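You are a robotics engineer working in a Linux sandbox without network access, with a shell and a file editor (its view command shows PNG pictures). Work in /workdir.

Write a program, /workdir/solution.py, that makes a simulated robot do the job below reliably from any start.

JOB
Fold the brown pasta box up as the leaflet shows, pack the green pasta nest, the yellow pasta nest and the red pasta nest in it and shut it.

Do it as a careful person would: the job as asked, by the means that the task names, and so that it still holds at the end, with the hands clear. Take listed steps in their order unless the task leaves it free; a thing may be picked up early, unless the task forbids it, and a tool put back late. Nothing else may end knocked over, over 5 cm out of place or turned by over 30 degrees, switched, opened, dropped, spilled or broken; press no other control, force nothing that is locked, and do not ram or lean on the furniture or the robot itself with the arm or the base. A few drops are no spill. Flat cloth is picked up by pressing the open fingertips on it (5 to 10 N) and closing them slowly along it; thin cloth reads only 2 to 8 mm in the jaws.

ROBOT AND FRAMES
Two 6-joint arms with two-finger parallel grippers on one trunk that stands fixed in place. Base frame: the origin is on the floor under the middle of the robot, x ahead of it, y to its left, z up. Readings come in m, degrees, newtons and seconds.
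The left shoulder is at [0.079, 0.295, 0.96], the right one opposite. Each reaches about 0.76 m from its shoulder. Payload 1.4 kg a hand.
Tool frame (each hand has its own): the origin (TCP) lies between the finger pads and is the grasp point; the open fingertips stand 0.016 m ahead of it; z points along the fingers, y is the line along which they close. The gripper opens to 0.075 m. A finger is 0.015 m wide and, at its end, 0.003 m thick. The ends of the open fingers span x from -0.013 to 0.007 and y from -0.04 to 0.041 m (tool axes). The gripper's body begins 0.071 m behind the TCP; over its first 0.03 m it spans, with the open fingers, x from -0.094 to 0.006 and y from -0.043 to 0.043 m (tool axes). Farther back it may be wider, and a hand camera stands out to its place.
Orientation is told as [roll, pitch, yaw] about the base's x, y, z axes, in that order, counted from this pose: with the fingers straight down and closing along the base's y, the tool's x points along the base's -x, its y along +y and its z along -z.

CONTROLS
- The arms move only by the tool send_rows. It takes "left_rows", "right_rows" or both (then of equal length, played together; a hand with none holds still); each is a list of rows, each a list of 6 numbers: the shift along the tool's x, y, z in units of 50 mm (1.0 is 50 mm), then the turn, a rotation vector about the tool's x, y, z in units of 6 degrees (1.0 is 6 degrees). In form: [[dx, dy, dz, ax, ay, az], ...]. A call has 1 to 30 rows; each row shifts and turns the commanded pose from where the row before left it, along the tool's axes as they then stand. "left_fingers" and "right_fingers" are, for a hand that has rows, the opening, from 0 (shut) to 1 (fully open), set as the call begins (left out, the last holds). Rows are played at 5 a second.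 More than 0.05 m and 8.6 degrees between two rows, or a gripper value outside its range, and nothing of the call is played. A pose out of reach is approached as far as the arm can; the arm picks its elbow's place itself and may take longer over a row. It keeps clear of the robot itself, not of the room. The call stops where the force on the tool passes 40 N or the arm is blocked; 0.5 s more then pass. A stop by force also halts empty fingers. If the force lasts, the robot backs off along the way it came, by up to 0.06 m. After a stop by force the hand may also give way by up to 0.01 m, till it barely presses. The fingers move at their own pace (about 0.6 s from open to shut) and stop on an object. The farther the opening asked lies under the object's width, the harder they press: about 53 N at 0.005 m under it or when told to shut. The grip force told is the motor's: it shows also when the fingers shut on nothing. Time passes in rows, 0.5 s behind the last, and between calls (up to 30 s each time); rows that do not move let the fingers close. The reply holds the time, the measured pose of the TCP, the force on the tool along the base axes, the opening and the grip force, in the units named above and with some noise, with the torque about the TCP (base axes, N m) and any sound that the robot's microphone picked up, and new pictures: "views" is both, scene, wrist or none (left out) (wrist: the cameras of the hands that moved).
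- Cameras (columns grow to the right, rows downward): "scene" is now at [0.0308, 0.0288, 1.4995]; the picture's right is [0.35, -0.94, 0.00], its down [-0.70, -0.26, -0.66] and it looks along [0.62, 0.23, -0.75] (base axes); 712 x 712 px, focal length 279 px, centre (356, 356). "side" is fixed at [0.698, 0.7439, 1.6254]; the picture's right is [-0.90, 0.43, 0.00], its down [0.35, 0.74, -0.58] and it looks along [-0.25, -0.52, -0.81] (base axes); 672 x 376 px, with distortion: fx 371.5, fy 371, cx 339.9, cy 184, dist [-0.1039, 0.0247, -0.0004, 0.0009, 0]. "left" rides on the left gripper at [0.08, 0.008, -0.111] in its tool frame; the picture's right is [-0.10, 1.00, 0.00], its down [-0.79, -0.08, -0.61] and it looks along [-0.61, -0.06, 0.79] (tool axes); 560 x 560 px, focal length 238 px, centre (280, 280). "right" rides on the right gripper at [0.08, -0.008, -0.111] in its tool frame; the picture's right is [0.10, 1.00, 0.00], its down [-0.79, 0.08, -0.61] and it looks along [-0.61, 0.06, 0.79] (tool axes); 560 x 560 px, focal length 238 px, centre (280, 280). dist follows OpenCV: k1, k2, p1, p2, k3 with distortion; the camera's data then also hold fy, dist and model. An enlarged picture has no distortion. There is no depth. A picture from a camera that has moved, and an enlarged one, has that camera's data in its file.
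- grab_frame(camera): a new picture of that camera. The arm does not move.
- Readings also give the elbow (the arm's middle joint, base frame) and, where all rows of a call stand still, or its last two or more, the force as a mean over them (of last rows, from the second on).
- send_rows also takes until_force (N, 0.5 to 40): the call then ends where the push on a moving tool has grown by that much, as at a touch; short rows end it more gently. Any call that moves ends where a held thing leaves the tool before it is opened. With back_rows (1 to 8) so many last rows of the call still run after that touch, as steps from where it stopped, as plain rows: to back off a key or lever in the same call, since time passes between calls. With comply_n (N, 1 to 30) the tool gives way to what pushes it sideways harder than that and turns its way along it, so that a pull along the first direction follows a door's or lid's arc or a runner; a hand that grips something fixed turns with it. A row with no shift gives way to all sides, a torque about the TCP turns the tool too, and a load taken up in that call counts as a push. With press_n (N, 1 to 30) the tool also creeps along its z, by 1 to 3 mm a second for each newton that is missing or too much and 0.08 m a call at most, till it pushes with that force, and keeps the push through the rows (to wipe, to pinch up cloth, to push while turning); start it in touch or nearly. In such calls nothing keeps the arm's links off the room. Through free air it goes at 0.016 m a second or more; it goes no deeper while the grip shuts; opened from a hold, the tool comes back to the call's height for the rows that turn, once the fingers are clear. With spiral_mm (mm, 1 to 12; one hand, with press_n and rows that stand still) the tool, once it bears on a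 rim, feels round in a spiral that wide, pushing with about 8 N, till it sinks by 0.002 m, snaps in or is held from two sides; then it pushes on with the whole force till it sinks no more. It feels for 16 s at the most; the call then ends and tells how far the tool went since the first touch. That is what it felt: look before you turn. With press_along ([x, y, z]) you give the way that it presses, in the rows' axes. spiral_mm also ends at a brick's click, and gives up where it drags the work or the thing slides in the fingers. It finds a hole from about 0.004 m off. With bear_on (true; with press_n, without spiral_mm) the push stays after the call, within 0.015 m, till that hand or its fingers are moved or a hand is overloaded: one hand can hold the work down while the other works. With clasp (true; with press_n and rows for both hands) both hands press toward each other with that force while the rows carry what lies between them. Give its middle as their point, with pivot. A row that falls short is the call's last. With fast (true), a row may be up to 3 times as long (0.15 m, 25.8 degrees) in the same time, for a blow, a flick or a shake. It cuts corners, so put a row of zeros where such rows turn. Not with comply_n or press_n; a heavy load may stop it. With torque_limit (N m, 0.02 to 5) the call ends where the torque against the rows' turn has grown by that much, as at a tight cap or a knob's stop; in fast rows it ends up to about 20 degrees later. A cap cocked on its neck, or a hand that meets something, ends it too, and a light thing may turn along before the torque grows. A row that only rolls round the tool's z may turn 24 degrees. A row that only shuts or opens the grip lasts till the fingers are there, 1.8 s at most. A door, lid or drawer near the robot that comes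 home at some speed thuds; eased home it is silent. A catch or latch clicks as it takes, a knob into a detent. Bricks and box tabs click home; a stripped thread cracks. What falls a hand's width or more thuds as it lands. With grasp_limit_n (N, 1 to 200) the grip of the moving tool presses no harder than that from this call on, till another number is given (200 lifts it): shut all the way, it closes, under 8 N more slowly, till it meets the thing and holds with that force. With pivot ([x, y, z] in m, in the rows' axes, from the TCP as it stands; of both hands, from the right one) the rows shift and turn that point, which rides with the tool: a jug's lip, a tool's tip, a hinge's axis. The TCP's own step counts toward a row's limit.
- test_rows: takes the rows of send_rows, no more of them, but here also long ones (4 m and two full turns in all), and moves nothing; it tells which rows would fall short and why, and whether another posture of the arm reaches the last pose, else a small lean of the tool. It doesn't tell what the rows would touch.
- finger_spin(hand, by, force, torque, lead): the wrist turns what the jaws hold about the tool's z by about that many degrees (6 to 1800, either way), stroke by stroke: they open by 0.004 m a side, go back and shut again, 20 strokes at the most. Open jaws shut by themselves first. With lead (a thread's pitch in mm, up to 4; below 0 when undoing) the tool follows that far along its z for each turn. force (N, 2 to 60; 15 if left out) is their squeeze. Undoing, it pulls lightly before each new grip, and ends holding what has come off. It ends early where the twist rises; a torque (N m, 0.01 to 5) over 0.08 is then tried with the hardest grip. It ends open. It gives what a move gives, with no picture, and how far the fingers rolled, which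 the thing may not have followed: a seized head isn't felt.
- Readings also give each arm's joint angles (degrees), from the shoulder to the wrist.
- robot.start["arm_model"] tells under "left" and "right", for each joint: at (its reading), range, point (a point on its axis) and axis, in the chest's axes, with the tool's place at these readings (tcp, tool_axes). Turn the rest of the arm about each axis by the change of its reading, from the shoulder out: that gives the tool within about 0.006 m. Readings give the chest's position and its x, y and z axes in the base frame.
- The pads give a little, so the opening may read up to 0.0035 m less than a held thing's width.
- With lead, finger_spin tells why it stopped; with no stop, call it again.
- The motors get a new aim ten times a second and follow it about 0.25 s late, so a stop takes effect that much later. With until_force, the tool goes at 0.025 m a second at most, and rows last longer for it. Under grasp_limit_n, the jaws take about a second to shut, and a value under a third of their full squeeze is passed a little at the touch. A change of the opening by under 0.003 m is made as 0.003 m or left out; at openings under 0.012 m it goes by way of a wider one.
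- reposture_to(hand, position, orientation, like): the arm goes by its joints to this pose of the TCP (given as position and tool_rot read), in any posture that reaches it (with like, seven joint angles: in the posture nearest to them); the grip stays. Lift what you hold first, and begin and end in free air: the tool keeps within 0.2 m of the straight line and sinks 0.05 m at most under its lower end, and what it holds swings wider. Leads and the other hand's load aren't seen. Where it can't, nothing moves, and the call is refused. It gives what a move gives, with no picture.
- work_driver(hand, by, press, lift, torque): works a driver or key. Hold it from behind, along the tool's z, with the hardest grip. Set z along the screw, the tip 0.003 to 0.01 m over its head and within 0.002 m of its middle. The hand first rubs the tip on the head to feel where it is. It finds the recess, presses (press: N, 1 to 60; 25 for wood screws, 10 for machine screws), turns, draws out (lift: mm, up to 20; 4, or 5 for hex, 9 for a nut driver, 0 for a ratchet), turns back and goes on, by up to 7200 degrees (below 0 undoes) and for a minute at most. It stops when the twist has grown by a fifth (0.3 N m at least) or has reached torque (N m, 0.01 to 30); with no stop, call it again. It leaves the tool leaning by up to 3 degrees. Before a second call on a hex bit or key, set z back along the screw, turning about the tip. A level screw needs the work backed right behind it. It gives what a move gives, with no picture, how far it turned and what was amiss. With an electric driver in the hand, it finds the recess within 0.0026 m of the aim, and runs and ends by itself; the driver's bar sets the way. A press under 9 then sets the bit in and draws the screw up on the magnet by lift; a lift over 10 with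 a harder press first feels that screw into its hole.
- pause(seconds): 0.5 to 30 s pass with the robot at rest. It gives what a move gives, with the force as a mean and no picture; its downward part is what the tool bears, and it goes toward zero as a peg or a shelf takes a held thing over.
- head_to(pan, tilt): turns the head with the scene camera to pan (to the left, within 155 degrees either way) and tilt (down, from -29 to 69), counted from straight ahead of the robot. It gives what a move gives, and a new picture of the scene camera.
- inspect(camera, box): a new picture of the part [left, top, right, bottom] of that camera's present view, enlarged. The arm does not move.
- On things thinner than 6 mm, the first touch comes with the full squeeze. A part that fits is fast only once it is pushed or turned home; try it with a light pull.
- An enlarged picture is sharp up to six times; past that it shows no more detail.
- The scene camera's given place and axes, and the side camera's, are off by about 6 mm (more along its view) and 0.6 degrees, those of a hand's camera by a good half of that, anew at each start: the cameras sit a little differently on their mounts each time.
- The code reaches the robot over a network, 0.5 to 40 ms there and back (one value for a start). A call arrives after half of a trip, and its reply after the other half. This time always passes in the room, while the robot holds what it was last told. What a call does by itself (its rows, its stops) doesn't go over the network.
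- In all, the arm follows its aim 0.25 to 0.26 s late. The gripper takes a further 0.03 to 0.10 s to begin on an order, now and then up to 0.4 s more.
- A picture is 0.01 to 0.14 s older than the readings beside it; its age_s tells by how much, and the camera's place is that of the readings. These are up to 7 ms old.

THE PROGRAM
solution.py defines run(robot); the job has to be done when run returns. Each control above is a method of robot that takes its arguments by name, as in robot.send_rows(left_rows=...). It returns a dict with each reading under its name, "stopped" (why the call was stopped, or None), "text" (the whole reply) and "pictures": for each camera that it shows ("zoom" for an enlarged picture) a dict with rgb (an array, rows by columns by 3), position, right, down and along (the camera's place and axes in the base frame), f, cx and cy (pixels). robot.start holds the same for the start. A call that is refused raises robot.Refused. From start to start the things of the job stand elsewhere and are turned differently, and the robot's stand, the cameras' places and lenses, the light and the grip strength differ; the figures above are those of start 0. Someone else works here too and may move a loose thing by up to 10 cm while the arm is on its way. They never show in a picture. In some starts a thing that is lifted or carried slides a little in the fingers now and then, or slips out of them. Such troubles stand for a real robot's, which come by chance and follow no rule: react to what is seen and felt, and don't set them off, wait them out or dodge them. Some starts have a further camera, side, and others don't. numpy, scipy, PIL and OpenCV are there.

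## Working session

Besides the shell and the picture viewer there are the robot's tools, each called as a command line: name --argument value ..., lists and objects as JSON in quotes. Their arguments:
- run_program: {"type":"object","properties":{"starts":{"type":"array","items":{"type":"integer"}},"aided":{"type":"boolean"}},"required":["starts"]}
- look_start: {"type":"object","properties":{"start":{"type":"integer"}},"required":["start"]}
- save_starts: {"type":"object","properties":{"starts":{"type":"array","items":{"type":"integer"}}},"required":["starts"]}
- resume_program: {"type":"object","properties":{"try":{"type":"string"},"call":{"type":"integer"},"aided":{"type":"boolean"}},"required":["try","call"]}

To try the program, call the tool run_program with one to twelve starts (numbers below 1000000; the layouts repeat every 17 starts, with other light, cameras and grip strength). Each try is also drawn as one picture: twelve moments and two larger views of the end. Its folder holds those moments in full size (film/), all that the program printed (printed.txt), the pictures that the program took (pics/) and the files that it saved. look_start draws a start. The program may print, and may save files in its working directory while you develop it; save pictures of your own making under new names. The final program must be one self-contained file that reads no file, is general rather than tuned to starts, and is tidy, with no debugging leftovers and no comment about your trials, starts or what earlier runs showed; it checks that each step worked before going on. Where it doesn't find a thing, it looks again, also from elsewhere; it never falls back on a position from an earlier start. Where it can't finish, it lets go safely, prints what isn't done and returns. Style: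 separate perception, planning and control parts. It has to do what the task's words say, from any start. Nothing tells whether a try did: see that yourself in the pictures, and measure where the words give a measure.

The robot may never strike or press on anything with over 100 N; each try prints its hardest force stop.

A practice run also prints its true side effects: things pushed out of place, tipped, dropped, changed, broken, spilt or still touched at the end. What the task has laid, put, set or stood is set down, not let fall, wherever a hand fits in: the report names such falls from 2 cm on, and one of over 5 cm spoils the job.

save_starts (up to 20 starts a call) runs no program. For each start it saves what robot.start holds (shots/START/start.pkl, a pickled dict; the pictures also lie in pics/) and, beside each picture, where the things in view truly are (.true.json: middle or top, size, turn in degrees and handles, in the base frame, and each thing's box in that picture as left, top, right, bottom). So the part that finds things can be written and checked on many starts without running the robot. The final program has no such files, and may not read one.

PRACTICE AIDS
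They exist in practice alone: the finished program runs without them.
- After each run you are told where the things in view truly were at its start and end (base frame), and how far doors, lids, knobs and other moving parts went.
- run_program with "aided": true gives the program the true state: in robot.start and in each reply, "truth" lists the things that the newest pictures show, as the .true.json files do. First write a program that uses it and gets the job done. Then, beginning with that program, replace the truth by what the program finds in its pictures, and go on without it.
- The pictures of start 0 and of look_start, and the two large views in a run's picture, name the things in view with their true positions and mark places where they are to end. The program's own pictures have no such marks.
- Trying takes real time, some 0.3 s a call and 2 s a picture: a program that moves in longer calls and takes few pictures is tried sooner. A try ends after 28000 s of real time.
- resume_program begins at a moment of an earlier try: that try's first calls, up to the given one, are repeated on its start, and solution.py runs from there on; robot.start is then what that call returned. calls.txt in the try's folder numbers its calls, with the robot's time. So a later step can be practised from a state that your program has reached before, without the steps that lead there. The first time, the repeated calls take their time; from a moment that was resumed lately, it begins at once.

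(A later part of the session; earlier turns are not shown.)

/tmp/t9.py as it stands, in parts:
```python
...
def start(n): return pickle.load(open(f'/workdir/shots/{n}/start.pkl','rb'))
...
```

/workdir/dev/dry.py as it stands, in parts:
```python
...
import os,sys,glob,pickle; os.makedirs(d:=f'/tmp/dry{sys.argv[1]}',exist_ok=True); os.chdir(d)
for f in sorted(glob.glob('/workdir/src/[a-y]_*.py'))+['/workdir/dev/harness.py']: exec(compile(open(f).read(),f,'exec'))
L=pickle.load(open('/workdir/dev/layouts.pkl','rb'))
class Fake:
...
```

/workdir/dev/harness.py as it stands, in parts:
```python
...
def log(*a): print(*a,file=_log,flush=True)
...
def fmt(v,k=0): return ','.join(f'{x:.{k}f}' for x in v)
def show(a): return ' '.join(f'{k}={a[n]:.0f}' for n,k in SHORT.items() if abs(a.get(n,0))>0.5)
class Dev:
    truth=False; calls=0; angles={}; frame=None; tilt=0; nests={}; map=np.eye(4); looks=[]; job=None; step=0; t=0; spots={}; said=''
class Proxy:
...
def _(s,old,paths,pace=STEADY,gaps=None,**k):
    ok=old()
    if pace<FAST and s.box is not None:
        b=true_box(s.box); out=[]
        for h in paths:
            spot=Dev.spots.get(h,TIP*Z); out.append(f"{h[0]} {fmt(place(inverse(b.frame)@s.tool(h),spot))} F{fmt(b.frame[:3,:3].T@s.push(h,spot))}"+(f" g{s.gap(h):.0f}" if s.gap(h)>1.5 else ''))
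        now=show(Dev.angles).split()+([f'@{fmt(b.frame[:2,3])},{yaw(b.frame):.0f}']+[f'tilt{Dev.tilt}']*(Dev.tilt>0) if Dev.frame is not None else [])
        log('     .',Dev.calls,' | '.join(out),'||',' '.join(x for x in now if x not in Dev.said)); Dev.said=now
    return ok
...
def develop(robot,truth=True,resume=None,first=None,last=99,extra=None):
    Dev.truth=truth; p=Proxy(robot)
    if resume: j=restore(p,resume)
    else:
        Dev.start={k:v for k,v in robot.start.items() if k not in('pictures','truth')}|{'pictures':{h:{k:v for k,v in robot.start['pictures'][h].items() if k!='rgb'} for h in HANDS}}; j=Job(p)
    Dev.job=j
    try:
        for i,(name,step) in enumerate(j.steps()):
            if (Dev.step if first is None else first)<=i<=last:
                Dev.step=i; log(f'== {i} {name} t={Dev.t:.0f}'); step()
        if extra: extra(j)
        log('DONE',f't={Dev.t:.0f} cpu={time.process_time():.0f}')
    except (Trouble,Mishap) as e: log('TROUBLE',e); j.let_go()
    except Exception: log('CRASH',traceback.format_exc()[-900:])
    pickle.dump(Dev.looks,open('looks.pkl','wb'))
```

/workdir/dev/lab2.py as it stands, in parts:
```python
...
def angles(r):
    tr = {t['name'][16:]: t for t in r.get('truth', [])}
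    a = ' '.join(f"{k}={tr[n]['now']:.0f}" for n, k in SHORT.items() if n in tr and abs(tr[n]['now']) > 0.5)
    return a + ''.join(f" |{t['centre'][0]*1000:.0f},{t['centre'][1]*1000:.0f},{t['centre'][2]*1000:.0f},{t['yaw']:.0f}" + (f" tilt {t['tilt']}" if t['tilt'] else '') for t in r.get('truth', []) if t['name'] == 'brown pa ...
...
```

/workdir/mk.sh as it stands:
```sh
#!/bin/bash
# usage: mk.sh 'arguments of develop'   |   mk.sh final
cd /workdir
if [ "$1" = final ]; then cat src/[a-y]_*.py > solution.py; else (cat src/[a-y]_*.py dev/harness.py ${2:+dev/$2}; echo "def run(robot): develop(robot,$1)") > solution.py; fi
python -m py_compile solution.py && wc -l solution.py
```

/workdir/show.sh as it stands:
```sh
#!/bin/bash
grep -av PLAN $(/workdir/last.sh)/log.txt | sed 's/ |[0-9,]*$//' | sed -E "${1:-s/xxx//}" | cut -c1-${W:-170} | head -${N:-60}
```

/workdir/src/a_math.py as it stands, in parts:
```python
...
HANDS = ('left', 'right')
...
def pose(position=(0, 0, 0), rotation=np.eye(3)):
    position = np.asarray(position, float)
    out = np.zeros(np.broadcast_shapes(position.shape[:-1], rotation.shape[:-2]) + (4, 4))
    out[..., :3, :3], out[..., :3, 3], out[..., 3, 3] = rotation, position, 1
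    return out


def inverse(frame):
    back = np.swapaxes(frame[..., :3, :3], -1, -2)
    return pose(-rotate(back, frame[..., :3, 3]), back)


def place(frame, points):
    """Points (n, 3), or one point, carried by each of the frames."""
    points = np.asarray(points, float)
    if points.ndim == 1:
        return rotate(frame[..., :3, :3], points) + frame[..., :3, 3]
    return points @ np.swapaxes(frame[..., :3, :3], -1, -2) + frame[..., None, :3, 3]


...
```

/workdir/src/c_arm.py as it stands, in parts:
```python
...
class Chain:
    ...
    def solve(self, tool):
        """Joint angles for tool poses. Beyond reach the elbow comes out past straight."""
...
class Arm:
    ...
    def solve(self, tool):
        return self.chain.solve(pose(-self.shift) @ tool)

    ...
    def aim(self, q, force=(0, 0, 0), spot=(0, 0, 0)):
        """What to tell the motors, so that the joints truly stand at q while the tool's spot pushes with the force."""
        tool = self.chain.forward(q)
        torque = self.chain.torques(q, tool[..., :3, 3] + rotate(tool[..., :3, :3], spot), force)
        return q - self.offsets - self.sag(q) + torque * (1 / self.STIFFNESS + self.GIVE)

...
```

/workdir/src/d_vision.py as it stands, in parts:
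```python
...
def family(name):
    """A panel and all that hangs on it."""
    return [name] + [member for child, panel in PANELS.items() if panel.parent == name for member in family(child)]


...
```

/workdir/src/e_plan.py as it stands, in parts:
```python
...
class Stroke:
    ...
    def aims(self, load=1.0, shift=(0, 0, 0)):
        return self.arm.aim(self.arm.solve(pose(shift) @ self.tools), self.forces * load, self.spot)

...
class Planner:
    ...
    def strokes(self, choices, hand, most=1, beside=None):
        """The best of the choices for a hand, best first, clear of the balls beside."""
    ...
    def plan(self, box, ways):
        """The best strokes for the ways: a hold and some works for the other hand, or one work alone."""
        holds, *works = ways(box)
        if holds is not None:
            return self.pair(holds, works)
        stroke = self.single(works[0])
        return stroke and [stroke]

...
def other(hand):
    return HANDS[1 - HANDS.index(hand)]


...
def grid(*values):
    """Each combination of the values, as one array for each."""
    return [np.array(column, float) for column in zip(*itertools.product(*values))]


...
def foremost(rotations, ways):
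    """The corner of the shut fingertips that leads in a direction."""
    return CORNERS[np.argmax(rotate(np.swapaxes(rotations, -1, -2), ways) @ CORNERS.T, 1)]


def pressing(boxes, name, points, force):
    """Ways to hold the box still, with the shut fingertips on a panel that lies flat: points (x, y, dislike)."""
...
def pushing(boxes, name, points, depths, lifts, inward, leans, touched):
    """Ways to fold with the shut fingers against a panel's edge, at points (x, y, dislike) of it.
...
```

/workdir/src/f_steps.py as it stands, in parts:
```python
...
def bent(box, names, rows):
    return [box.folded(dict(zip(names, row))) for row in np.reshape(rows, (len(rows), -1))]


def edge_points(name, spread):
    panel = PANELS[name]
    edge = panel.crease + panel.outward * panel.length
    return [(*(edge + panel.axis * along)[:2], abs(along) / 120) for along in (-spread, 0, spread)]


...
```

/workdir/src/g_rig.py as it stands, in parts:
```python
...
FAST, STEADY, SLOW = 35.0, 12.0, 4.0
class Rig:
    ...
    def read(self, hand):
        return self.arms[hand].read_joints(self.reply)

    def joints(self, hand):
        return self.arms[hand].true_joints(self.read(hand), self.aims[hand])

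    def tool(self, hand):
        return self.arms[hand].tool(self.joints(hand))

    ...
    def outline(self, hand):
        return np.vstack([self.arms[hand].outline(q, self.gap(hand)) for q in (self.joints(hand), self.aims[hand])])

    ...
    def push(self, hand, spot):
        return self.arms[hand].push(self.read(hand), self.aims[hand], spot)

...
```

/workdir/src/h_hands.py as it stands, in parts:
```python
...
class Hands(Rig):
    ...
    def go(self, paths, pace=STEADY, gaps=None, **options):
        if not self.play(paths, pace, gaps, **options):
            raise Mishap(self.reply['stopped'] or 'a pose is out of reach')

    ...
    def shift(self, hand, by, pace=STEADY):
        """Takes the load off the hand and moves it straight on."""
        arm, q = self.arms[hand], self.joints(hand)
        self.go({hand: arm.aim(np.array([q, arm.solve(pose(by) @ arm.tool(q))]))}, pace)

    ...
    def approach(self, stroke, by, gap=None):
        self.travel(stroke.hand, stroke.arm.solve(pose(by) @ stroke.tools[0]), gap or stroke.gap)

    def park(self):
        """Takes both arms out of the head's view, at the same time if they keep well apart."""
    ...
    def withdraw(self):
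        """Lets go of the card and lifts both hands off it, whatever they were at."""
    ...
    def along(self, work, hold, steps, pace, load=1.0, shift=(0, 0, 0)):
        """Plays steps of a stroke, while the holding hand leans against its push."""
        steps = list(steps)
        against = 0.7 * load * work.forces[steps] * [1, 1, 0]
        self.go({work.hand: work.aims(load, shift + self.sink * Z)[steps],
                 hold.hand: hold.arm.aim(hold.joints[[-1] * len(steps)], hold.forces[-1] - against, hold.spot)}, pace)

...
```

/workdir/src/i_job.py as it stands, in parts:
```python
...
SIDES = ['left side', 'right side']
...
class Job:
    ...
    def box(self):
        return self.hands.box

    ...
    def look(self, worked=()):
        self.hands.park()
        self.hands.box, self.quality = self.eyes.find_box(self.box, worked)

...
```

```bash
cd /workdir && python - <<'E'
import re
s=open('dev/harness.py').read()
s=s.replace("""out.append(f"{h[0]} {fmt(place(inverse(b.frame)@s.tool(h),spot))} F{fmt(b.frame[:3,:3].T@s.push(h,spot))}"+""",
"""out.append(f"{h[0]} {fmt(place(inverse(b.frame)@s.tool(h),spot))} F{fmt(b.frame[:3,:3].T@s.push(h,spot))} R{np.linalg.norm(s.reply[h+'_contact_force']):.0f}"+""")
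s=s.replace("""        now=show(Dev.angles).split()""","""        Dev.trace.append(dict(call=Dev.calls,tag=Dev.tag,frame=b.frame,angles=dict(Dev.angles),**{h:(s.read(h),s.aims[h],s.reply[h+'_contact_force'],s.reply[h+'_torque'],Dev.spots.get(h)) for h in paths}))
        now=show(Dev.angles).split()""")
s=s.replace("spots={}; said=''","spots={}; said=''; trace=[]; tag=None")
s=s.replace("""    except Exception: log('CRASH',traceback.format_exc()[-900:])
""","""    except Exception: log('CRASH',traceback.format_exc()[-900:])
    pickle.dump(Dev.trace,open('trace.pkl','wb'))
""")
s=s.replace("""z({fmt((s.box.frame[:3,:3].T@k.tools[0,:3,2])*100)})\"""","""z({fmt((s.box.frame[:3,:3].T@k.tools[0,:3,2])*100)})x({fmt((s.box.frame[:3,:3].T@k.tools[0,:3,0])*10)})\"""")
open('dev/harness.py','w').write(s)
E
cat > dev/x2.py <<'E'
def extra(j):
    h=j.hands; pl=h.planner; box=j.box; rnd=np.random.default_rng(3)
    # A: holds under varied loads
    for hand in HANDS:
        ch=pressing([box],'base',[(x,y,0) for x in (-30,30) for y in (-30,30)],-24*Z); ch.dislike=rnd.random(len(ch.tools))*3
        for n,k in enumerate(pl.strokes(ch,hand,8,h.outline(other(hand)))):
            Dev.spots[hand]=k.spot
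            try:
                h.approach(k,8*Z); log('HOLD',hand,n,fmt(k.tools[0,:3,2]*100))
                for F in [(0,0,-3),(0,0,-8),(0,0,-16),(4,0,-16),(-4,0,-16),(0,4,-16),(0,-4,-16),(0,0,-22),(0,0,-8)]:
                    Dev.tag=('hold',hand,n,F); h.go({hand:k.arm.aim(k.joints[0],F,k.spot)},6,rest=1)
            except Mishap as e: log('MISHAP',e)
            Dev.tag=None; h.shift(hand,20*Z)
        h.park()
    # B: nudges in varied orientations
    for name in SIDES:
        j.look(); box=j.box
        found=pl.plan(box,functools.partial(side_ways,name=name,top=140))
        if not found: log('no plan',name); continue
        hold=found[0]; hand=other(hold.hand); angles=np.array([0,0,3,6,8.5]); lifts=np.r_[-6,(40+9*angles[1:])/47]
        ch=pushing(bent(box,[name],angles),name,edge_points(name,22)[1:2],0,lifts,17,{-14:0,-7:0},family(name))
        lean,tilt,spin=grid((-14,-7),range(-36,37,12),(-90,-60,-20,20,60,90)); ok=np.isfinite(ch.dislike)
        ch.dislike=np.where(ok&(np.abs(tilt)<30),rnd.random(len(ok))+(lean==-7)*0.6,np.inf); ks=pl.strokes(ch,hand,15,hold.outline())
        Dev.spots[hold.hand]=hold.spot; h.approach(hold,10*Z); h.go({hold.hand:np.vstack([hold.aims(0),hold.aims(0.85)[-1]])},8)
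        hold.forces=hold.forces*0.85
        for k in ks:
            i=np.argmin(np.abs(ch.tools[:,0]-k.tools[0]).sum((1,2))); arm,out=k.arm,k.entry; Dev.spots[hand]=k.spot; lowest=foremost(k.tools[:1,:3,:3],-Z)[0]
            try:
                h.approach(k,12*out+12*Z)
                h.go({hand:arm.aim(arm.solve(pose(11*out)@k.tools[0]),-9*Z,k.spot)},SLOW)
                h.sink=np.clip(place(h.tool(hand),lowest)[2]-box.frame[2,3],-7,5)
                h.go({hand:arm.aim(arm.solve(pose(h.sink*Z)@k.tools[0]),-4*Z-8*out,k.spot)},SLOW)
                h.along(k,hold,[0],8); h.along(k,hold,range(1,5),6); a=Dev.angles[name]
                h.along(k,hold,[4],STEADY,0,12*out+4*Z)
                log(f'NUDGE {name[0]} {hand[0]} lean {lean[i]:.0f} tilt {tilt[i]:.0f} spin {spin[i]:.0f} lead {fmt(k.spot[:2])} low {fmt(lowest[:2])} sink {h.sink:.1f} -> {a:.1f} rest {Dev.angles[name]:.1f}')
            except Mishap as e: log('MISHAP',e); h.shift(hand,30*Z)
        h.withdraw()
E
./mk.sh 'truth=True,last=0,extra=extra' x2.py; cat dev/dry.py | head -50
```

```text
2221 solution.py
"""Kinematic dry run: dry.py N... (layouts)"""
import os,sys,glob,pickle; os.makedirs(d:=f'/tmp/dry{sys.argv[1]}',exist_ok=True); os.chdir(d)
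for f in sorted(glob.glob('/workdir/src/[a-y]_*.py'))+['/workdir/dev/harness.py']: exec(compile(open(f).read(),f,'exec'))
L=pickle.load(open('/workdir/dev/layouts.pkl','rb'))
class Fake:
    Refused=KeyError
    def __init__(s,S): s.start=S; s.r=dict(S,stopped=None,text=''); s.a={h:Arm(S,h) for h in HANDS}; s.T={h:s.a[h].read_pose(S) for h in HANDS}
    def out(s,dt):
        s.r=dict(s.r,t=s.r['t']+dt)
        for h,T in s.T.items(): s.r[h+'_position']=T[:3,3]/1000; s.r[h+'_tool_rot']=Rotation.from_matrix(T[:3,:3]*[-1,1,-1]).as_euler('xyz',degrees=True)
        return s.r
    def send_rows(s,**k):
        for h in HANDS:
            for r in k.get(h+'_rows',[]):
                assert np.linalg.norm(r[:3])<=1 and np.linalg.norm(r[3:])*6<8.6,r
                s.T[h]=s.T[h]@twist(np.array(r)*np.r_[[50]*3,[np.radians(6)]*3]); n=len(k[h+'_rows'])
            if h+'_fingers' in k: s.r[h+'_finger_gap']=max(k[h+'_fingers']*0.075,0.054*(k['grasp_limit_n']==6))
        return s.out(0.5+0.2*n)
    def pause(s,seconds): return s.out(seconds)
def prepare(j):
    h=j.hands; h.go({k:Arm.REST for k in HANDS},FAST); h.box,j.table,n=L[N]; j.loose={c:p-24*Z for c,p in n.items()}; j.mind_nests()
    for hand in HANDS:
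        for q in h.planner.lookouts(hand,j.box,8,h.outline(other(hand))): h.travel(hand,q,FULL_GAP)
        h.park()
Job.prepare=prepare; Job.check_box=lambda j:None; Job.check_nest=lambda j,*a:np.zeros(3); Job.look_for_nests=lambda j:j.mind_nests()
Eyes.find_box=lambda e,box,*a:(box,0.4); checkpoint=lambda j:None
@wrap(Hands,'perform')
def _(s,old,plan,check):
    keep=Arm.STIFFNESS,Arm.GIVE; Arm.STIFFNESS=keep[0]*1e3; Arm.GIVE=keep[1]*0
    try: old()
    finally: Arm.STIFFNESS,Arm.GIVE=keep
    if plan[0].manner=='click': s.clicks=2
    if plan[0].manner=='carry':
        j=Dev.job; c=min(j.loose,key=lambda c:np.linalg.norm(j.loose[c]-plan[0].points[0])); p=plan[0].points[-1].copy(); p[2]=j.table.floor(p); j.loose[c]=p
        if in_box(s.box,p): del j.loose[c]; s.box=s.box.holding(s.box.nests|{c:place(inverse(s.box.frame),p)[:2]})
for N in map(int,sys.argv[1:]):
    _log=open(f'/tmp/dry{N}.txt','w'); Dev.step=Dev.calls=0; t=time.time(); develop(Fake(pickle.load(open(f'/workdir/shots/{N}/start.pkl','rb'))))
    ls=open(f'/tmp/dry{N}.txt').read().split('\n'); step=''
    print(N,f'calls {Dev.calls} real {time.time()-t:.0f}',end=': ')
    for i,l in enumerate(ls):
        if l.startswith('=='): step=l.split(' t=')[0][3:]
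        if 'MISHAP' in l or 'TROUBLE' in l or 'DONE' in l or 'withdraw' in l: print(f'[{step}]',l.strip(),end='; ')
        if 'CRASH' in l: print('\n'.join(ls[i:]))
    print(flush=True)
```

```bash
cd /workdir && python - <<'E'
s=open('dev/dry.py').read()
s=s.replace("+['/workdir/dev/harness.py']:","+['/workdir/dev/harness.py']+os.environ.get('X','').split():")
s=s.replace("develop(Fake(pickle.load(open(f'/workdir/shots/{N}/start.pkl','rb'))))","develop(Fake(pickle.load(open(f'/workdir/shots/{N}/start.pkl','rb'))),**eval('dict(%s)'%os.environ.get('A','')))")
open('dev/dry.py','w').write(s)
E
X=/workdir/dev/x2.py A='last=0,extra=extra' python dev/dry.py 9 3 0 12; grep -c HOLD /tmp/dry9.txt; grep NUDGE /tmp/dry3.txt | cut -c1-80 | head -40
```

```text
9 calls 204 real 4: CRASH Traceback (most recent call last):
  File "/workdir/dev/harness.py", line 120, in develop
    if extra: extra(j)
              ~~~~~^^^
  File "/workdir/dev/x2.py", line 33, in extra
    h.along(k,hold,[0],8); h.along(k,hold,range(1,5),6); a=Dev.angles[name]
                                                           ~~~~~~~~~~^^^^^^
KeyError: 'left side'



3 calls 204 real 3: CRASH Traceback (most recent call last):
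  File "/workdir/dev/harness.py", line 120, in develop
    if extra: extra(j)
              ~~~~~^^^
  File "/workdir/dev/x2.py", line 33, in extra
    h.along(k,hold,[0],8); h.along(k,hold,range(1,5),6); a=Dev.angles[name]
                                                           ~~~~~~~~~~^^^^^^
KeyError: 'left side'



0 calls 205 real 3: CRASH Traceback (most recent call last):
  File "/workdir/dev/harness.py", line 120, in develop
    if extra: extra(j)
              ~~~~~^^^
  File "/workdir/dev/x2.py", line 33, in extra
    h.along(k,hold,[0],8); h.along(k,hold,range(1,5),6); a=Dev.angles[name]
                                                           ~~~~~~~~~~^^^^^^
KeyError: 'left side'



12 calls 204 real 4: CRASH Traceback (most recent call last):
  File "/workdir/dev/harness.py", line 120, in develop
    if extra: extra(j)
              ~~~~~^^^
  File "/workdir/dev/x2.py", line 33, in extra
    h.along(k,hold,[0],8); h.along(k,hold,range(1,5),6); a=Dev.angles[name]
                                                           ~~~~~~~~~~^^^^^^
KeyError: 'left side'



16
```

```bash
cd /workdir && sed -i 's/Dev.angles\[name\]/Dev.angles.get(name,0)/g' dev/x2.py && X=/workdir/dev/x2.py A='last=0,extra=extra' python dev/dry.py 9 3 0 12; for n in 9 3 0 12; do grep -c NUDGE /tmp/dry$n.txt; done; ./mk.sh 'truth=True,last=0,extra=extra' x2.py
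```

```text
9 calls 386 real 7: [0 finding the blank] withdraw; [0 finding the blank] withdraw; [0 finding the blank] DONE t=703 cpu=7; 
3 calls 232 real 3: [0 finding the blank] withdraw; [0 finding the blank] DONE t=429 cpu=11; 
0 calls 388 real 6: [0 finding the blank] withdraw; [0 finding the blank] withdraw; [0 finding the blank] DONE t=752 cpu=16; 
12 calls 387 real 6: [0 finding the blank] withdraw; [0 finding the blank] withdraw; [0 finding the blank] DONE t=704 cpu=23; 
30
5
30
30
2221 solution.py
```

run_program --starts '[9,0,12,3]' --aided true

```text
start 9: the program did not end by itself; ended at 61 s after 38 calls; force stops 0; side effects: none; picture: runs/057_start9/film.png
truly, at the start (base frame, m): brown pasta box middle [0.392, 0.069, 0.751], turned 45.0 degrees; green pasta nest middle [0.655, -0.325, 0.771], turned 47.0 degrees; brown pasta box inside top [0.391, 0.07, 0.753], turned 45.0 degrees; yellow pasta nest middle [0.589, -0.264, 0.771], turned 97.0 degrees; red pasta nest middle [0.523, -0.202, 0.771], turned 147.0 degrees; brown pasta box left back ear middle [0.24, 0.058, 0.751], turned to 0.0 degrees (shut 90.0, open 0.0); brown pasta box left side middle [0.31, -0.013, 0.751], turned to 0.0 degrees (shut 90.0, open 0.0); brown pasta box back wall middle [0.321, 0.14, 0.751], turned to -0.0 degrees (shut 90.0, open 0.0); brown pasta box left lid wing middle [0.177, 0.135, 0.751], turned to 0.0 degrees (shut 90.0, open 0.0); brown pasta box lid middle [0.253, 0.208, 0.751], turned to 0.0 degrees (shut 90.0, open 0.0); brown pasta box left front ear middle [0.383, -0.085, 0.751], turned to -0.0 degrees (shut 90.0, open 0.0); brown pasta box front wall middle [0.464, -0.002, 0.751], turned to -0.0 degrees (shut 90.0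, open 0.0); pasta board middle [0.589, -0.264, 0.754], turned 47.0 degrees; brown pasta box right back ear middle [0.403, 0.221, 0.751], turned to 0.0 degrees (shut 90.0, open 0.0); brown pasta box wall top middle [0.483, -0.022, 0.751], turned to -0.0 degrees (shut 90.0, open 0.0); brown pasta box lid flap middle [0.189, 0.272, 0.751], turned to 0.0 degrees (shut 90.0, open 0.0)
truly, at the end (base frame, m): brown pasta box middle [0.392, 0.069, 0.751], turned 45.0 degrees; green pasta nest middle [0.655, -0.325, 0.771], turned 47.0 degrees; brown pasta box inside top [0.391, 0.07, 0.753], turned 45.0 degrees; yellow pasta nest middle [0.589, -0.264, 0.771], turned 97.0 degrees; red pasta nest middle [0.523, -0.202, 0.771], turned 147.0 degrees; brown pasta box lid flap middle [0.189, 0.272, 0.751], turned to 0.0 degrees (shut 90.0, open 0.0); brown pasta box right lid wing middle [0.326, 0.284, 0.751], turned to 0.0 degrees (shut 90.0, open 0.0); box leaflet middle [0.505, 0.453, 0.883], turned -38.0 degrees; brown pasta box lid middle [0.253, 0.208, 0.751], turned to 0.0 degrees (shut 90.0, open 0.0)
truly, parts that move: brown pasta box left back ear turns from 90 (shut) to 0 (open) degrees: 0 at the start, 0 to 0 on the way, 0 at the end; brown pasta box left side turns from 90 (shut) to 0 (open) degrees: 0 at the start, 0 to 0 on the way, 0 at the end; brown pasta box back wall turns from 90 (shut) to 0 (open) degrees: -0 at the start, -0 to -0 on the way, -0 at the end; brown pasta box left lid wing turns from 90 (shut) to 0 (open) degrees: 0 at the start, 0 to 0 on the way, 0 at the end; brown pasta box lid turns from 90 (shut) to 0 (open) degrees: 0 at the start, 0 to 0 on the way, 0 at the end; brown pasta box left front ear turns from 90 (shut) to 0 (open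) degrees: -0 at the start, -0 to -0 on the way, -0 at the end; brown pasta box front wall turns from 90 (shut) to 0 (open) degrees: -0 at the start, -0 to -0 on the way, -0 at the end; brown pasta box right back ear turns from 90 (shut) to 0 (open) degrees: 0 at the start, 0 to 0 on the way, 0 at the end

start 0: the program ran to its end; ended at 890 s after 411 calls; force stops 0; side effects: none; picture: runs/057_start0/film.png
truly, at the start (base frame, m): brown pasta box middle [0.428, 0.175, 0.751], turned 45.0 degrees; green pasta nest middle [0.567, -0.109, 0.771], turned -49.0 degrees; brown pasta box inside top [0.426, 0.176, 0.753], turned 45.0 degrees; yellow pasta nest middle [0.636, -0.05, 0.771], turned 1.0 degrees; red pasta nest middle [0.704, 0.008, 0.771], turned 51.0 degrees; brown pasta box back wall middle [0.356, 0.246, 0.751], turned to -0.0 degrees (shut 90.0, open 0.0); brown pasta box left back ear middle [0.275, 0.164, 0.751], turned to 0.0 degrees (shut 90.0, open 0.0); brown pasta box left side middle [0.346, 0.093, 0.751], turned to 0.0 degrees (shut 90.0, open 0.0); brown pasta box lid middle [0.289, 0.314, 0.751], turned to 0.0 degrees (shut 90.0, open 0.0); brown pasta box left lid wing middle [0.212, 0.241, 0.751], turned to 0.0 degrees (shut 90.0, open 0.0); brown pasta box right back ear middle [0.438, 0.327, 0.751], turned to 0.0 degrees (shut 90.0, open 0.0); brown pasta box left front ear middle [0.418, 0.021, 0.751], turned to -0.0 degrees (shut 90.0, open 0.0); brown pasta box right side middle [0.509, 0.257, 0.751], turned to 0.0 degrees (shut 90.0, open 0.0); brown pasta box right lid wing middle [0.361, 0.39, 0.751], turned to 0.0 degrees (shut 90.0, open 0.0); brown pasta box front wall middle [0.499, 0.104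, 0.751], turned to -0.0 degrees (shut 90.0, open 0.0); brown pasta box lid flap middle [0.224, 0.378, 0.751], turned to 0.0 degrees (shut 90.0, open 0.0)
truly, at the end (base frame, m): brown pasta box middle [0.433, 0.178, 0.752], turned 47.0 degrees; green pasta nest middle [0.567, -0.109, 0.771], turned -49.0 degrees; brown pasta box inside top [0.432, 0.179, 0.753], turned 47.0 degrees; yellow pasta nest middle [0.636, -0.05, 0.771], turned 1.0 degrees; red pasta nest middle [0.704, 0.008, 0.771], turned 51.0 degrees; brown pasta box front wall middle [0.506, 0.108, 0.752], turned to 0.1 degrees (shut 90.0, open 0.0); brown pasta box right side middle [0.512, 0.262, 0.752], turned to 0.3 degrees (shut 90.0, open 0.0); brown pasta box wall top middle [0.526, 0.09, 0.752], turned to -0.0 degrees (shut 90.0, open 0.0); brown pasta box left side middle [0.354, 0.093, 0.753], turned to 4.5 degrees (shut 90.0, open 0.0); brown pasta box left front ear middle [0.428, 0.023, 0.753], turned to 0.0 degrees (shut 90.0, open 0.0); brown pasta box inner wall middle [0.546, 0.071, 0.752], turned to -0.0 degrees (shut 90.0, open 0.0); brown pasta box right back ear middle [0.439, 0.33, 0.752], turned to 0.2 degrees (shut 90.0, open 0.0); brown pasta box right front ear middle [0.587, 0.191, 0.752], turned to 0.1 degrees (shut 90.0, open 0.0); brown pasta box back wall middle [0.36, 0.247, 0.752], turned to -0.0 degrees (shut 90.0, open 0.0); brown pasta box left back ear middle [0.281, 0.162, 0.753], turned to 0.0 degrees (shut 90.0, open 0.0); brown pasta box right lid wing middle [0.36, 0.391, 0.752], turned to 0.0 degrees (shut 90.0, open 0.0)
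truly, parts that move: brown pasta box back wall turns from 90 (shut) to 0 (open) degrees: -0 at the start, -0 to -0 on the way, -0 at the end; brown pasta box left back ear turns from 90 (shut) to 0 (open) degrees: 0 at the start, 0 to 0 on the way, 0 at the end; brown pasta box left side turns from 90 (shut) to 0 (open) degrees: 0 at the start, 0 to 17.6 on the way, 4.5 at the end; brown pasta box lid turns from 90 (shut) to 0 (open) degrees: 0 at the start, 0 to 0 on the way, -0 at the end; brown pasta box left lid wing turns from 90 (shut) to 0 (open) degrees: 0 at the start, 0 to 0 on the way, -0 at the end; brown pasta box right back ear turns from 90 (shut) to 0 (open) degrees: 0 at the start, 0 to 0.2 on the way, 0.2 at the end; brown pasta box left front ear turns from 90 (shut) to 0 (open) degrees: -0 at the start, -0 to -0 on the way, 0 at the end; brown pasta box right side turns from 90 (shut) to 0 (open) degrees: 0 at the start, 0 to 6 on the way, 0.3 at the end

start 12: the program ran to its end; ended at 817 s after 409 calls; force stops 0; side effects: none; picture: runs/057_start12/film.png
truly, at the start (base frame, m): brown pasta box middle [0.357, 0.104, 0.751], turned 45.0 degrees; green pasta nest middle [0.514, -0.208, 0.771], turned -42.0 degrees; brown pasta box inside top [0.356, 0.106, 0.753], turned 45.0 degrees; yellow pasta nest middle [0.574, -0.141, 0.771], turned 8.0 degrees; red pasta nest middle [0.634, -0.074, 0.771], turned 58.0 degrees; brown pasta box back wall middle [0.286, 0.176, 0.751], turned to -0.0 degrees (shut 90.0, open 0.0); brown pasta box left side middle [0.275, 0.022, 0.751], turned to 0.0 degrees (shut 90.0, open 0.0); brown pasta box left back ear middle [0.204, 0.093, 0.751], turned to 0.0 degrees (shut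 90.0, open 0.0); brown pasta box front wall middle [0.428, 0.033, 0.751], turned to -0.0 degrees (shut 90.0, open 0.0); brown pasta box right side middle [0.439, 0.186, 0.751], turned to 0.0 degrees (shut 90.0, open 0.0); brown pasta box wall top middle [0.447, 0.014, 0.751], turned to -0.0 degrees (shut 90.0, open 0.0); brown pasta box right back ear middle [0.368, 0.257, 0.751], turned to 0.0 degrees (shut 90.0, open 0.0); brown pasta box left front ear middle [0.348, -0.05, 0.751], turned to -0.0 degrees (shut 90.0, open 0.0); brown pasta box lid middle [0.218, 0.243, 0.751], turned to 0.0 degrees (shut 90.0, open 0.0); brown pasta box inner wall middle [0.467, -0.005, 0.751], turned to 0.0 degrees (shut 90.0, open 0.0); brown pasta box right front ear middle [0.511, 0.114, 0.751], turned to -0.0 degrees (shut 90.0, open 0.0)
truly, at the end (base frame, m): brown pasta box middle [0.362, 0.108, 0.752], turned 46.0 degrees; green pasta nest middle [0.514, -0.208, 0.771], turned -42.0 degrees; brown pasta box inside top [0.361, 0.109, 0.753], turned 46.0 degrees; yellow pasta nest middle [0.574, -0.141, 0.771], turned 8.0 degrees; red pasta nest middle [0.634, -0.074, 0.771], turned 58.0 degrees; brown pasta box right side middle [0.443, 0.191, 0.752], turned to 0.7 degrees (shut 90.0, open 0.0); brown pasta box left side middle [0.282, 0.025, 0.752], turned to 0.1 degrees (shut 90.0, open 0.0); brown pasta box front wall middle [0.435, 0.038, 0.752], turned to 0.0 degrees (shut 90.0, open 0.0); brown pasta box right back ear middle [0.371, 0.261, 0.752], turned to 0.1 degrees (shut 90.0, open 0.0); brown pasta box right front ear middle [0.516, 0.12, 0.752], turned to 0.5 degrees (shut 90.0, open 0.0); brown pasta box back wall middle [0.29, 0.178, 0.752], turned to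 0.0 degrees (shut 90.0, open 0.0); brown pasta box left front ear middle [0.356, -0.046, 0.752], turned to 0.0 degrees (shut 90.0, open 0.0); brown pasta box wall top middle [0.454, 0.019, 0.752], turned to -0.0 degrees (shut 90.0, open 0.0); brown pasta box left back ear middle [0.21, 0.095, 0.752], turned to 0.0 degrees (shut 90.0, open 0.0); brown pasta box inner wall middle [0.474, 0.0, 0.752], turned to -0.0 degrees (shut 90.0, open 0.0); brown pasta box lid middle [0.222, 0.245, 0.752], turned to -0.0 degrees (shut 90.0, open 0.0)
truly, parts that move: brown pasta box back wall turns from 90 (shut) to 0 (open) degrees: -0 at the start, -0 to -0 on the way, 0 at the end; brown pasta box left side turns from 90 (shut) to 0 (open) degrees: 0 at the start, 0 to 10.2 on the way, 0.1 at the end; brown pasta box left back ear turns from 90 (shut) to 0 (open) degrees: 0 at the start, 0 to 0 on the way, 0 at the end; brown pasta box front wall turns from 90 (shut) to 0 (open) degrees: -0 at the start, -0 to -0 on the way, 0 at the end; brown pasta box right side turns from 90 (shut) to 0 (open) degrees: 0 at the start, 0 to 4.5 on the way, 0.7 at the end; brown pasta box wall top turns from 90 (shut) to 0 (open) degrees: -0 at the start, -0 to -0 on the way, -0 at the end; brown pasta box right back ear turns from 90 (shut) to 0 (open) degrees: 0 at the start, 0 to 0.1 on the way, 0.1 at the end; brown pasta box left front ear turns from 90 (shut) to 0 (open) degrees: -0 at the start, -0 to -0 on the way, 0 at the end

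start 3: the program ran to its end; ended at 446 s after 231 calls; force stops 0; side effects: none; picture: runs/057_start3/film.png
truly, at the start (base frame, m): brown pasta box middle [0.476, 0.171, 0.751], turned 0.0 degrees; green pasta nest middle [0.352, -0.139, 0.771], turned -95.0 degrees; brown pasta box inside top [0.476, 0.173, 0.753], turned 0.0 degrees; yellow pasta nest middle [0.442, -0.148, 0.771], turned -45.0 degrees; red pasta nest middle [0.531, -0.156, 0.771], turned 5.0 degrees; brown pasta box left side middle [0.36, 0.171, 0.751], turned to 0.0 degrees (shut 90.0, open 0.0); brown pasta box left back ear middle [0.361, 0.271, 0.751], turned to 0.0 degrees (shut 90.0, open 0.0); brown pasta box left front ear middle [0.36, 0.069, 0.751], turned to -0.0 degrees (shut 90.0, open 0.0); brown pasta box back wall middle [0.476, 0.272, 0.751], turned to -0.0 degrees (shut 90.0, open 0.0); brown pasta box front wall middle [0.476, 0.07, 0.751], turned to -0.0 degrees (shut 90.0, open 0.0); brown pasta box wall top middle [0.476, 0.043, 0.751], turned to -0.0 degrees (shut 90.0, open 0.0); brown pasta box left lid wing middle [0.371, 0.371, 0.751], turned to 0.0 degrees (shut 90.0, open 0.0); pasta board middle [0.442, -0.148, 0.754], turned -95.0 degrees; brown pasta box inner wall middle [0.476, 0.016, 0.751], turned to 0.0 degrees (shut 90.0, open 0.0); brown pasta box lid middle [0.476, 0.367, 0.751], turned to 0.0 degrees (shut 90.0, open 0.0); brown pasta box right side middle [0.592, 0.171, 0.751], turned to 0.0 degrees (shut 90.0, open 0.0)
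truly, at the end (base frame, m): brown pasta box middle [0.492, 0.181, 0.752], turned 0.0 degrees; green pasta nest middle [0.352, -0.139, 0.771], turned -95.0 degrees; brown pasta box inside top [0.492, 0.183, 0.753], turned 0.0 degrees; yellow pasta nest middle [0.442, -0.148, 0.771], turned -45.0 degrees; red pasta nest middle [0.531, -0.156, 0.771], turned 5.0 degrees; brown pasta box left lid wing middle [0.387, 0.381, 0.752], turned to 0.0 degrees (shut 90.0, open 0.0); brown pasta box left back ear middle [0.377, 0.282, 0.752], turned to 0.0 degrees (shut 90.0, open 0.0); brown pasta box lid flap middle [0.493, 0.469, 0.751], turned to 0.0 degrees (shut 90.0, open 0.0)
truly, parts that move: brown pasta box left side turns from 90 (shut) to 0 (open) degrees: 0 at the start, 0 to 8.4 on the way, 0 at the end; brown pasta box left back ear turns from 90 (shut) to 0 (open) degrees: 0 at the start, 0 to 0 on the way, 0 at the end; brown pasta box left front ear turns from 90 (shut) to 0 (open) degrees: -0 at the start, -0 to -0 on the way, 0 at the end; brown pasta box back wall turns from 90 (shut) to 0 (open) degrees: -0 at the start, -0 to -0 on the way, 0 at the end; brown pasta box front wall turns from 90 (shut) to 0 (open) degrees: -0 at the start, -0 to -0 on the way, 0 at the end; brown pasta box wall top turns from 90 (shut) to 0 (open) degrees: -0 at the start, -0 to -0 on the way, -0 at the end; brown pasta box left lid wing turns from 90 (shut) to 0 (open) degrees: 0 at the start, 0 to 0 on the way, 0 at the end; brown pasta box inner wall turns from 90 (shut) to 0 (open) degrees: 0 at the start, 0 to 0 on the way, -0 at the end
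```

```bash
cd /workdir && cat runs/057_start9/printed.txt | tail; cat runs/057_start9/log.txt | tail -5; tail -3 runs/057_start9/calls.txt; for s in 0 12 3; do echo "-- $s"; grep -E 'NUDGE|MISHAP' runs/057_start$s/log.txt | sed 's/NUDGE //; s/lean //; s/tilt //; s/spin //' | sort -k1,1 -k3,3n -k4,4n -k5,5n | cut -c1-80; done
```

```text
== 0 finding the blank t=0
36 57.5 s grab_frame
37 61.4 s send_rows
38 61.5 s inspect
-- 0
l r -14 0 -60 lead 6,-2 low 6,-2 sink -1.0 -> 0.0 rest 0.0
l r -14 0 90 lead 6,2 low 6,2 sink -2.7 -> 12.8 rest 1.4
l r -14 12 90 lead -4,2 low -4,2 sink -2.2 -> 12.3 rest 1.8
l r -14 24 -90 lead 6,-2 low 6,-2 sink -2.7 -> 17.6 rest 4.3
l r -14 24 90 lead -4,2 low -4,2 sink -1.9 -> 9.3 rest 0.3
l r -7 -24 90 lead 6,2 low 6,2 sink -1.1 -> 10.2 rest 0.0
l r -7 -12 -90 lead -4,-2 low -4,-2 sink -0.3 -> 9.7 rest -0.0
l r -7 -12 90 lead 6,2 low 6,2 sink -2.1 -> 13.0 rest 2.3
l r -7 0 -90 lead 6,-2 low 6,-2 sink -1.3 -> 13.6 rest 2.2
l r -7 0 -60 lead 6,-2 low 6,-2 sink -1.3 -> 11.2 rest 0.0
l r -7 0 90 lead 6,2 low 6,2 sink -2.1 -> 10.5 rest 0.1
l r -7 12 -90 lead 6,-2 low 6,-2 sink -1.3 -> 13.7 rest 1.1
l r -7 12 90 lead -4,2 low -4,2 sink -2.3 -> 0.0 rest 0.0
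l r -7 24 -90 lead 6,-2 low 6,-2 sink -1.8 -> 10.5 rest 0.0
l r -7 24 90 lead -4,2 low -4,2 sink -1.8 -> 14.4 rest 4.5
r l -14 -12 -90 lead -4,-2 low -4,-2 sink 0.8 -> 3.9 rest -0.0
r l -14 0 -90 lead 6,-2 low 6,-2 sink 0.5 -> 4.6 rest -0.0
r l -14 0 -60 lead 6,-2 low 6,-2 sink 0.7 -> -0.0 rest 0.0
r l -14 0 60 lead 6,2 low 6,2 sink 0.9 -> -0.0 rest 0.0
r l -14 12 -90 lead 6,-2 low 6,-2 sink 0.3 -> 4.7 rest 0.3
r l -14 12 -60 lead 6,-2 low 6,-2 sink 1.2 -> -0.0 rest -0.0
r l -14 12 60 lead 6,2 low -4,2 sink 0.8 -> -0.0 rest -0.0
r l -14 24 -90 lead 6,-2 low 6,-2 sink 1.0 -> 5.4 rest 0.3
r l -14 24 -60 lead 6,-2 low 6,-2 sink 0.9 -> 3.0 rest -0.0
r l -7 0 -90 lead 6,-2 low 6,-2 sink 1.2 -> 6.0 rest -0.0
r l -7 0 -60 lead 6,-2 low 6,-2 sink 1.3 -> 4.4 rest 0.2
r l -7 0 60 lead 6,2 low 6,2 sink 0.8 -> 4.0 rest 0.3
r l -7 12 -90 lead 6,-2 low 6,-2 sink 0.6 -> 5.3 rest 0.0
r l -7 12 -60 lead 6,-2 low 6,-2 sink 1.3 -> 3.8 rest 0.2
r l -7 24 -90 lead 6,-2 low 6,-2 sink 1.0 -> 4.0 rest 0.3
-- 12
l r -14 -12 90 lead 6,2 low 6,2 sink 0.3 -> 8.1 rest -0.0
l r -14 0 -90 lead 6,-2 low 6,-2 sink 1.2 -> 9.1 rest -0.0
l r -14 0 90 lead 6,2 low 6,2 sink -0.2 -> 8.8 rest 0.0
l r -14 12 -90 lead 6,-2 low 6,-2 sink 0.3 -> 7.8 rest 0.9
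l r -14 12 -60 lead 6,-2 low 6,-2 sink 0.6 -> 0.4 rest 0.4
l r -14 12 90 lead -4,2 low -4,2 sink 0.4 -> 8.2 rest 0.4
l r -14 24 -90 lead 6,-2 low 6,-2 sink 0.2 -> 8.8 rest 0.7
l r -14 24 -60 lead 6,-2 low 6,-2 sink 0.7 -> 0.0 rest 0.0
l r -14 24 90 lead -4,2 low -4,2 sink 0.5 -> 7.4 rest 0.9
l r -7 -12 90 lead 6,2 low 6,2 sink 0.3 -> 8.8 rest 0.1
l r -7 0 90 lead 6,2 low 6,2 sink -0.2 -> 8.7 rest 0.7
l r -7 12 -90 lead 6,-2 low 6,-2 sink 0.4 -> 10.2 rest 0.0
l r -7 12 90 lead -4,2 low -4,2 sink 0.2 -> 8.1 rest -0.0
l r -7 24 -90 lead 6,-2 low 6,-2 sink 0.0 -> 7.8 rest 0.6
l r -7 24 90 lead -4,2 low -4,2 sink 0.7 -> 9.1 rest 0.4
r l -14 -24 -90 lead -4,-2 low -4,-2 sink -2.5 -> 1.2 rest 0.6
r l -14 -24 -20 lead 6,-2 low 6,-2 sink -3.1 -> 0.0 rest -0.0
r l -14 -12 -90 lead -4,-2 low -4,-2 sink -2.1 -> 3.5 rest 1.0
r l -14 -12 -60 lead 6,-2 low -4,-2 sink -2.8 -> 0.4 rest -0.0
r l -14 0 -90 lead 6,-2 low 6,-2 sink -2.5 -> 3.2 rest 0.7
r l -14 0 -60 lead 6,-2 low 6,-2 sink -2.7 -> 1.2 rest -0.0
r l -14 12 -90 lead 6,-2 low 6,-2 sink -2.2 -> 4.5 rest 0.8
r l -14 12 -60 lead 6,-2 low 6,-2 sink -2.1 -> 1.6 rest -0.0
r l -14 24 -90 lead 6,-2 low 6,-2 sink -2.2 -> 3.6 rest 0.5
r l -14 24 -60 lead 6,-2 low 6,-2 sink -2.2 -> 1.0 rest -0.0
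r l -7 -12 -90 lead -4,-2 low -4,-2 sink -2.7 -> 1.7 rest 1.0
r l -7 0 -90 lead 6,-2 low 6,-2 sink -2.8 -> 3.2 rest 0.7
r l -7 12 -90 lead 6,-2 low 6,-2 sink -2.1 -> 2.9 rest 0.7
r l -7 12 -60 lead 6,-2 low 6,-2 sink -2.2 -> 3.1 rest 0.7
r l -7 24 -90 lead 6,-2 low 6,-2 sink -2.1 -> 2.1 rest 0.8
-- 3
l r -7 24 -60 lead 6,-2 low 6,2 sink 4.0 -> 8.4 rest 0.0
```

```bash
cd /workdir && for s in 9 0 12 3; do ls -la --time-style=full-iso runs/057_start$s | awk '{print $7,$5,$9}' | cut -c1-8,19- | tr '\n' ';'; echo; done; ls runs/057_start9/pics | tail -3; nproc; free -g; uptime; dmesg 2>/dev/null | tail -3; grep -E 'DONE|LOOK|NESTS' runs/057_start{0,12}/log.txt | cut -c1-140
```

```text
  ;06:42:20 4096 .;06:11:50 4096 ..;00:00:00 758 calls.txt;06:42:20 4096 film;00:00:00 1258466 film.png;06:11:51 27 log.txt;06:42:13 4096 pics;06:11:51 0 printed.txt;06:11:50 114437 solution.py;
  ;07:04:50 4096 .;06:11:50 4096 ..;00:00:00 8879 calls.txt;06:58:07 4096 ck;07:04:50 4096 film;00:00:00 1332642 film.png;07:04:20 18253 log.txt;07:04:20 129419 looks.pkl;06:58:06 4096 pics;06:11:50 0 printed.txt;06:11:50 114437 solution.py;07:04:20 202929 trace.pkl;
  ;07:03:03 4096 .;06:11:50 4096 ..;00:00:00 8831 calls.txt;06:57:01 4096 ck;07:03:03 4096 film;00:00:00 1289831 film.png;07:02:42 18148 log.txt;07:02:42 129419 looks.pkl;06:57:00 4096 pics;06:11:51 0 printed.txt;06:11:50 114437 solution.py;07:02:42 202926 trace.pkl;
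  ;06:51:38 4096 .;06:11:50 4096 ..;00:00:00 4918 calls.txt;06:51:16 4096 ck;06:51:38 4096 film;00:00:00 1258340 film.png;06:51:16 7707 log.txt;06:51:16 129418 looks.pkl;06:51:15 4096 pics;06:11:50 0 printed.txt;06:11:50 114437 solution.py;06:51:16 98097 trace.pkl;
043_right.png
046_zoom.json
046_zoom.png
2
               total        used        free      shared  buff/cache   available
Mem:               3           0           3           0           0           3
Swap:              0           0           0
 07:06:58 up 11:17,  0 users,  load average: 0.00, 0.12, 2.56
runs/057_start0/log.txt:  NESTS #40 yellow 637,-51,758 err -1,-0,0; red 705,7,758 err -1,-1,0; green 570,-110,758 err 0,-0,0;
runs/057_start0/log.txt:  LOOK #220 t=408 q=0.48 @435,177,45 err 0.2,-0.7,-0.4 [] cpu 0: 
runs/057_start0/log.txt:  LOOK #317 t=670 q=0.42 @434,176,46 err 0.9,-0.4,-0.1 [L=-4] cpu 1: L=4
runs/057_start0/log.txt:DONE t=890 cpu=276
runs/057_start12/log.txt:  NESTS #39 yellow 574,-139,760 err -1,-0,0; red 634,-72,760 err -1,-1,0; green 516,-206,760 err 0,-0,0;
runs/057_start12/log.txt:  LOOK #218 t=382 q=0.49 @358,107,45 err 0.1,-0.3,-0.2 [] cpu 1: 
runs/057_start12/log.txt:  LOOK #315 t=620 q=0.48 @359,106,46 err -0.4,-0.5,0.1 [] cpu 1: 
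runs/057_start12/log.txt:DONE t=817 cpu=275
```

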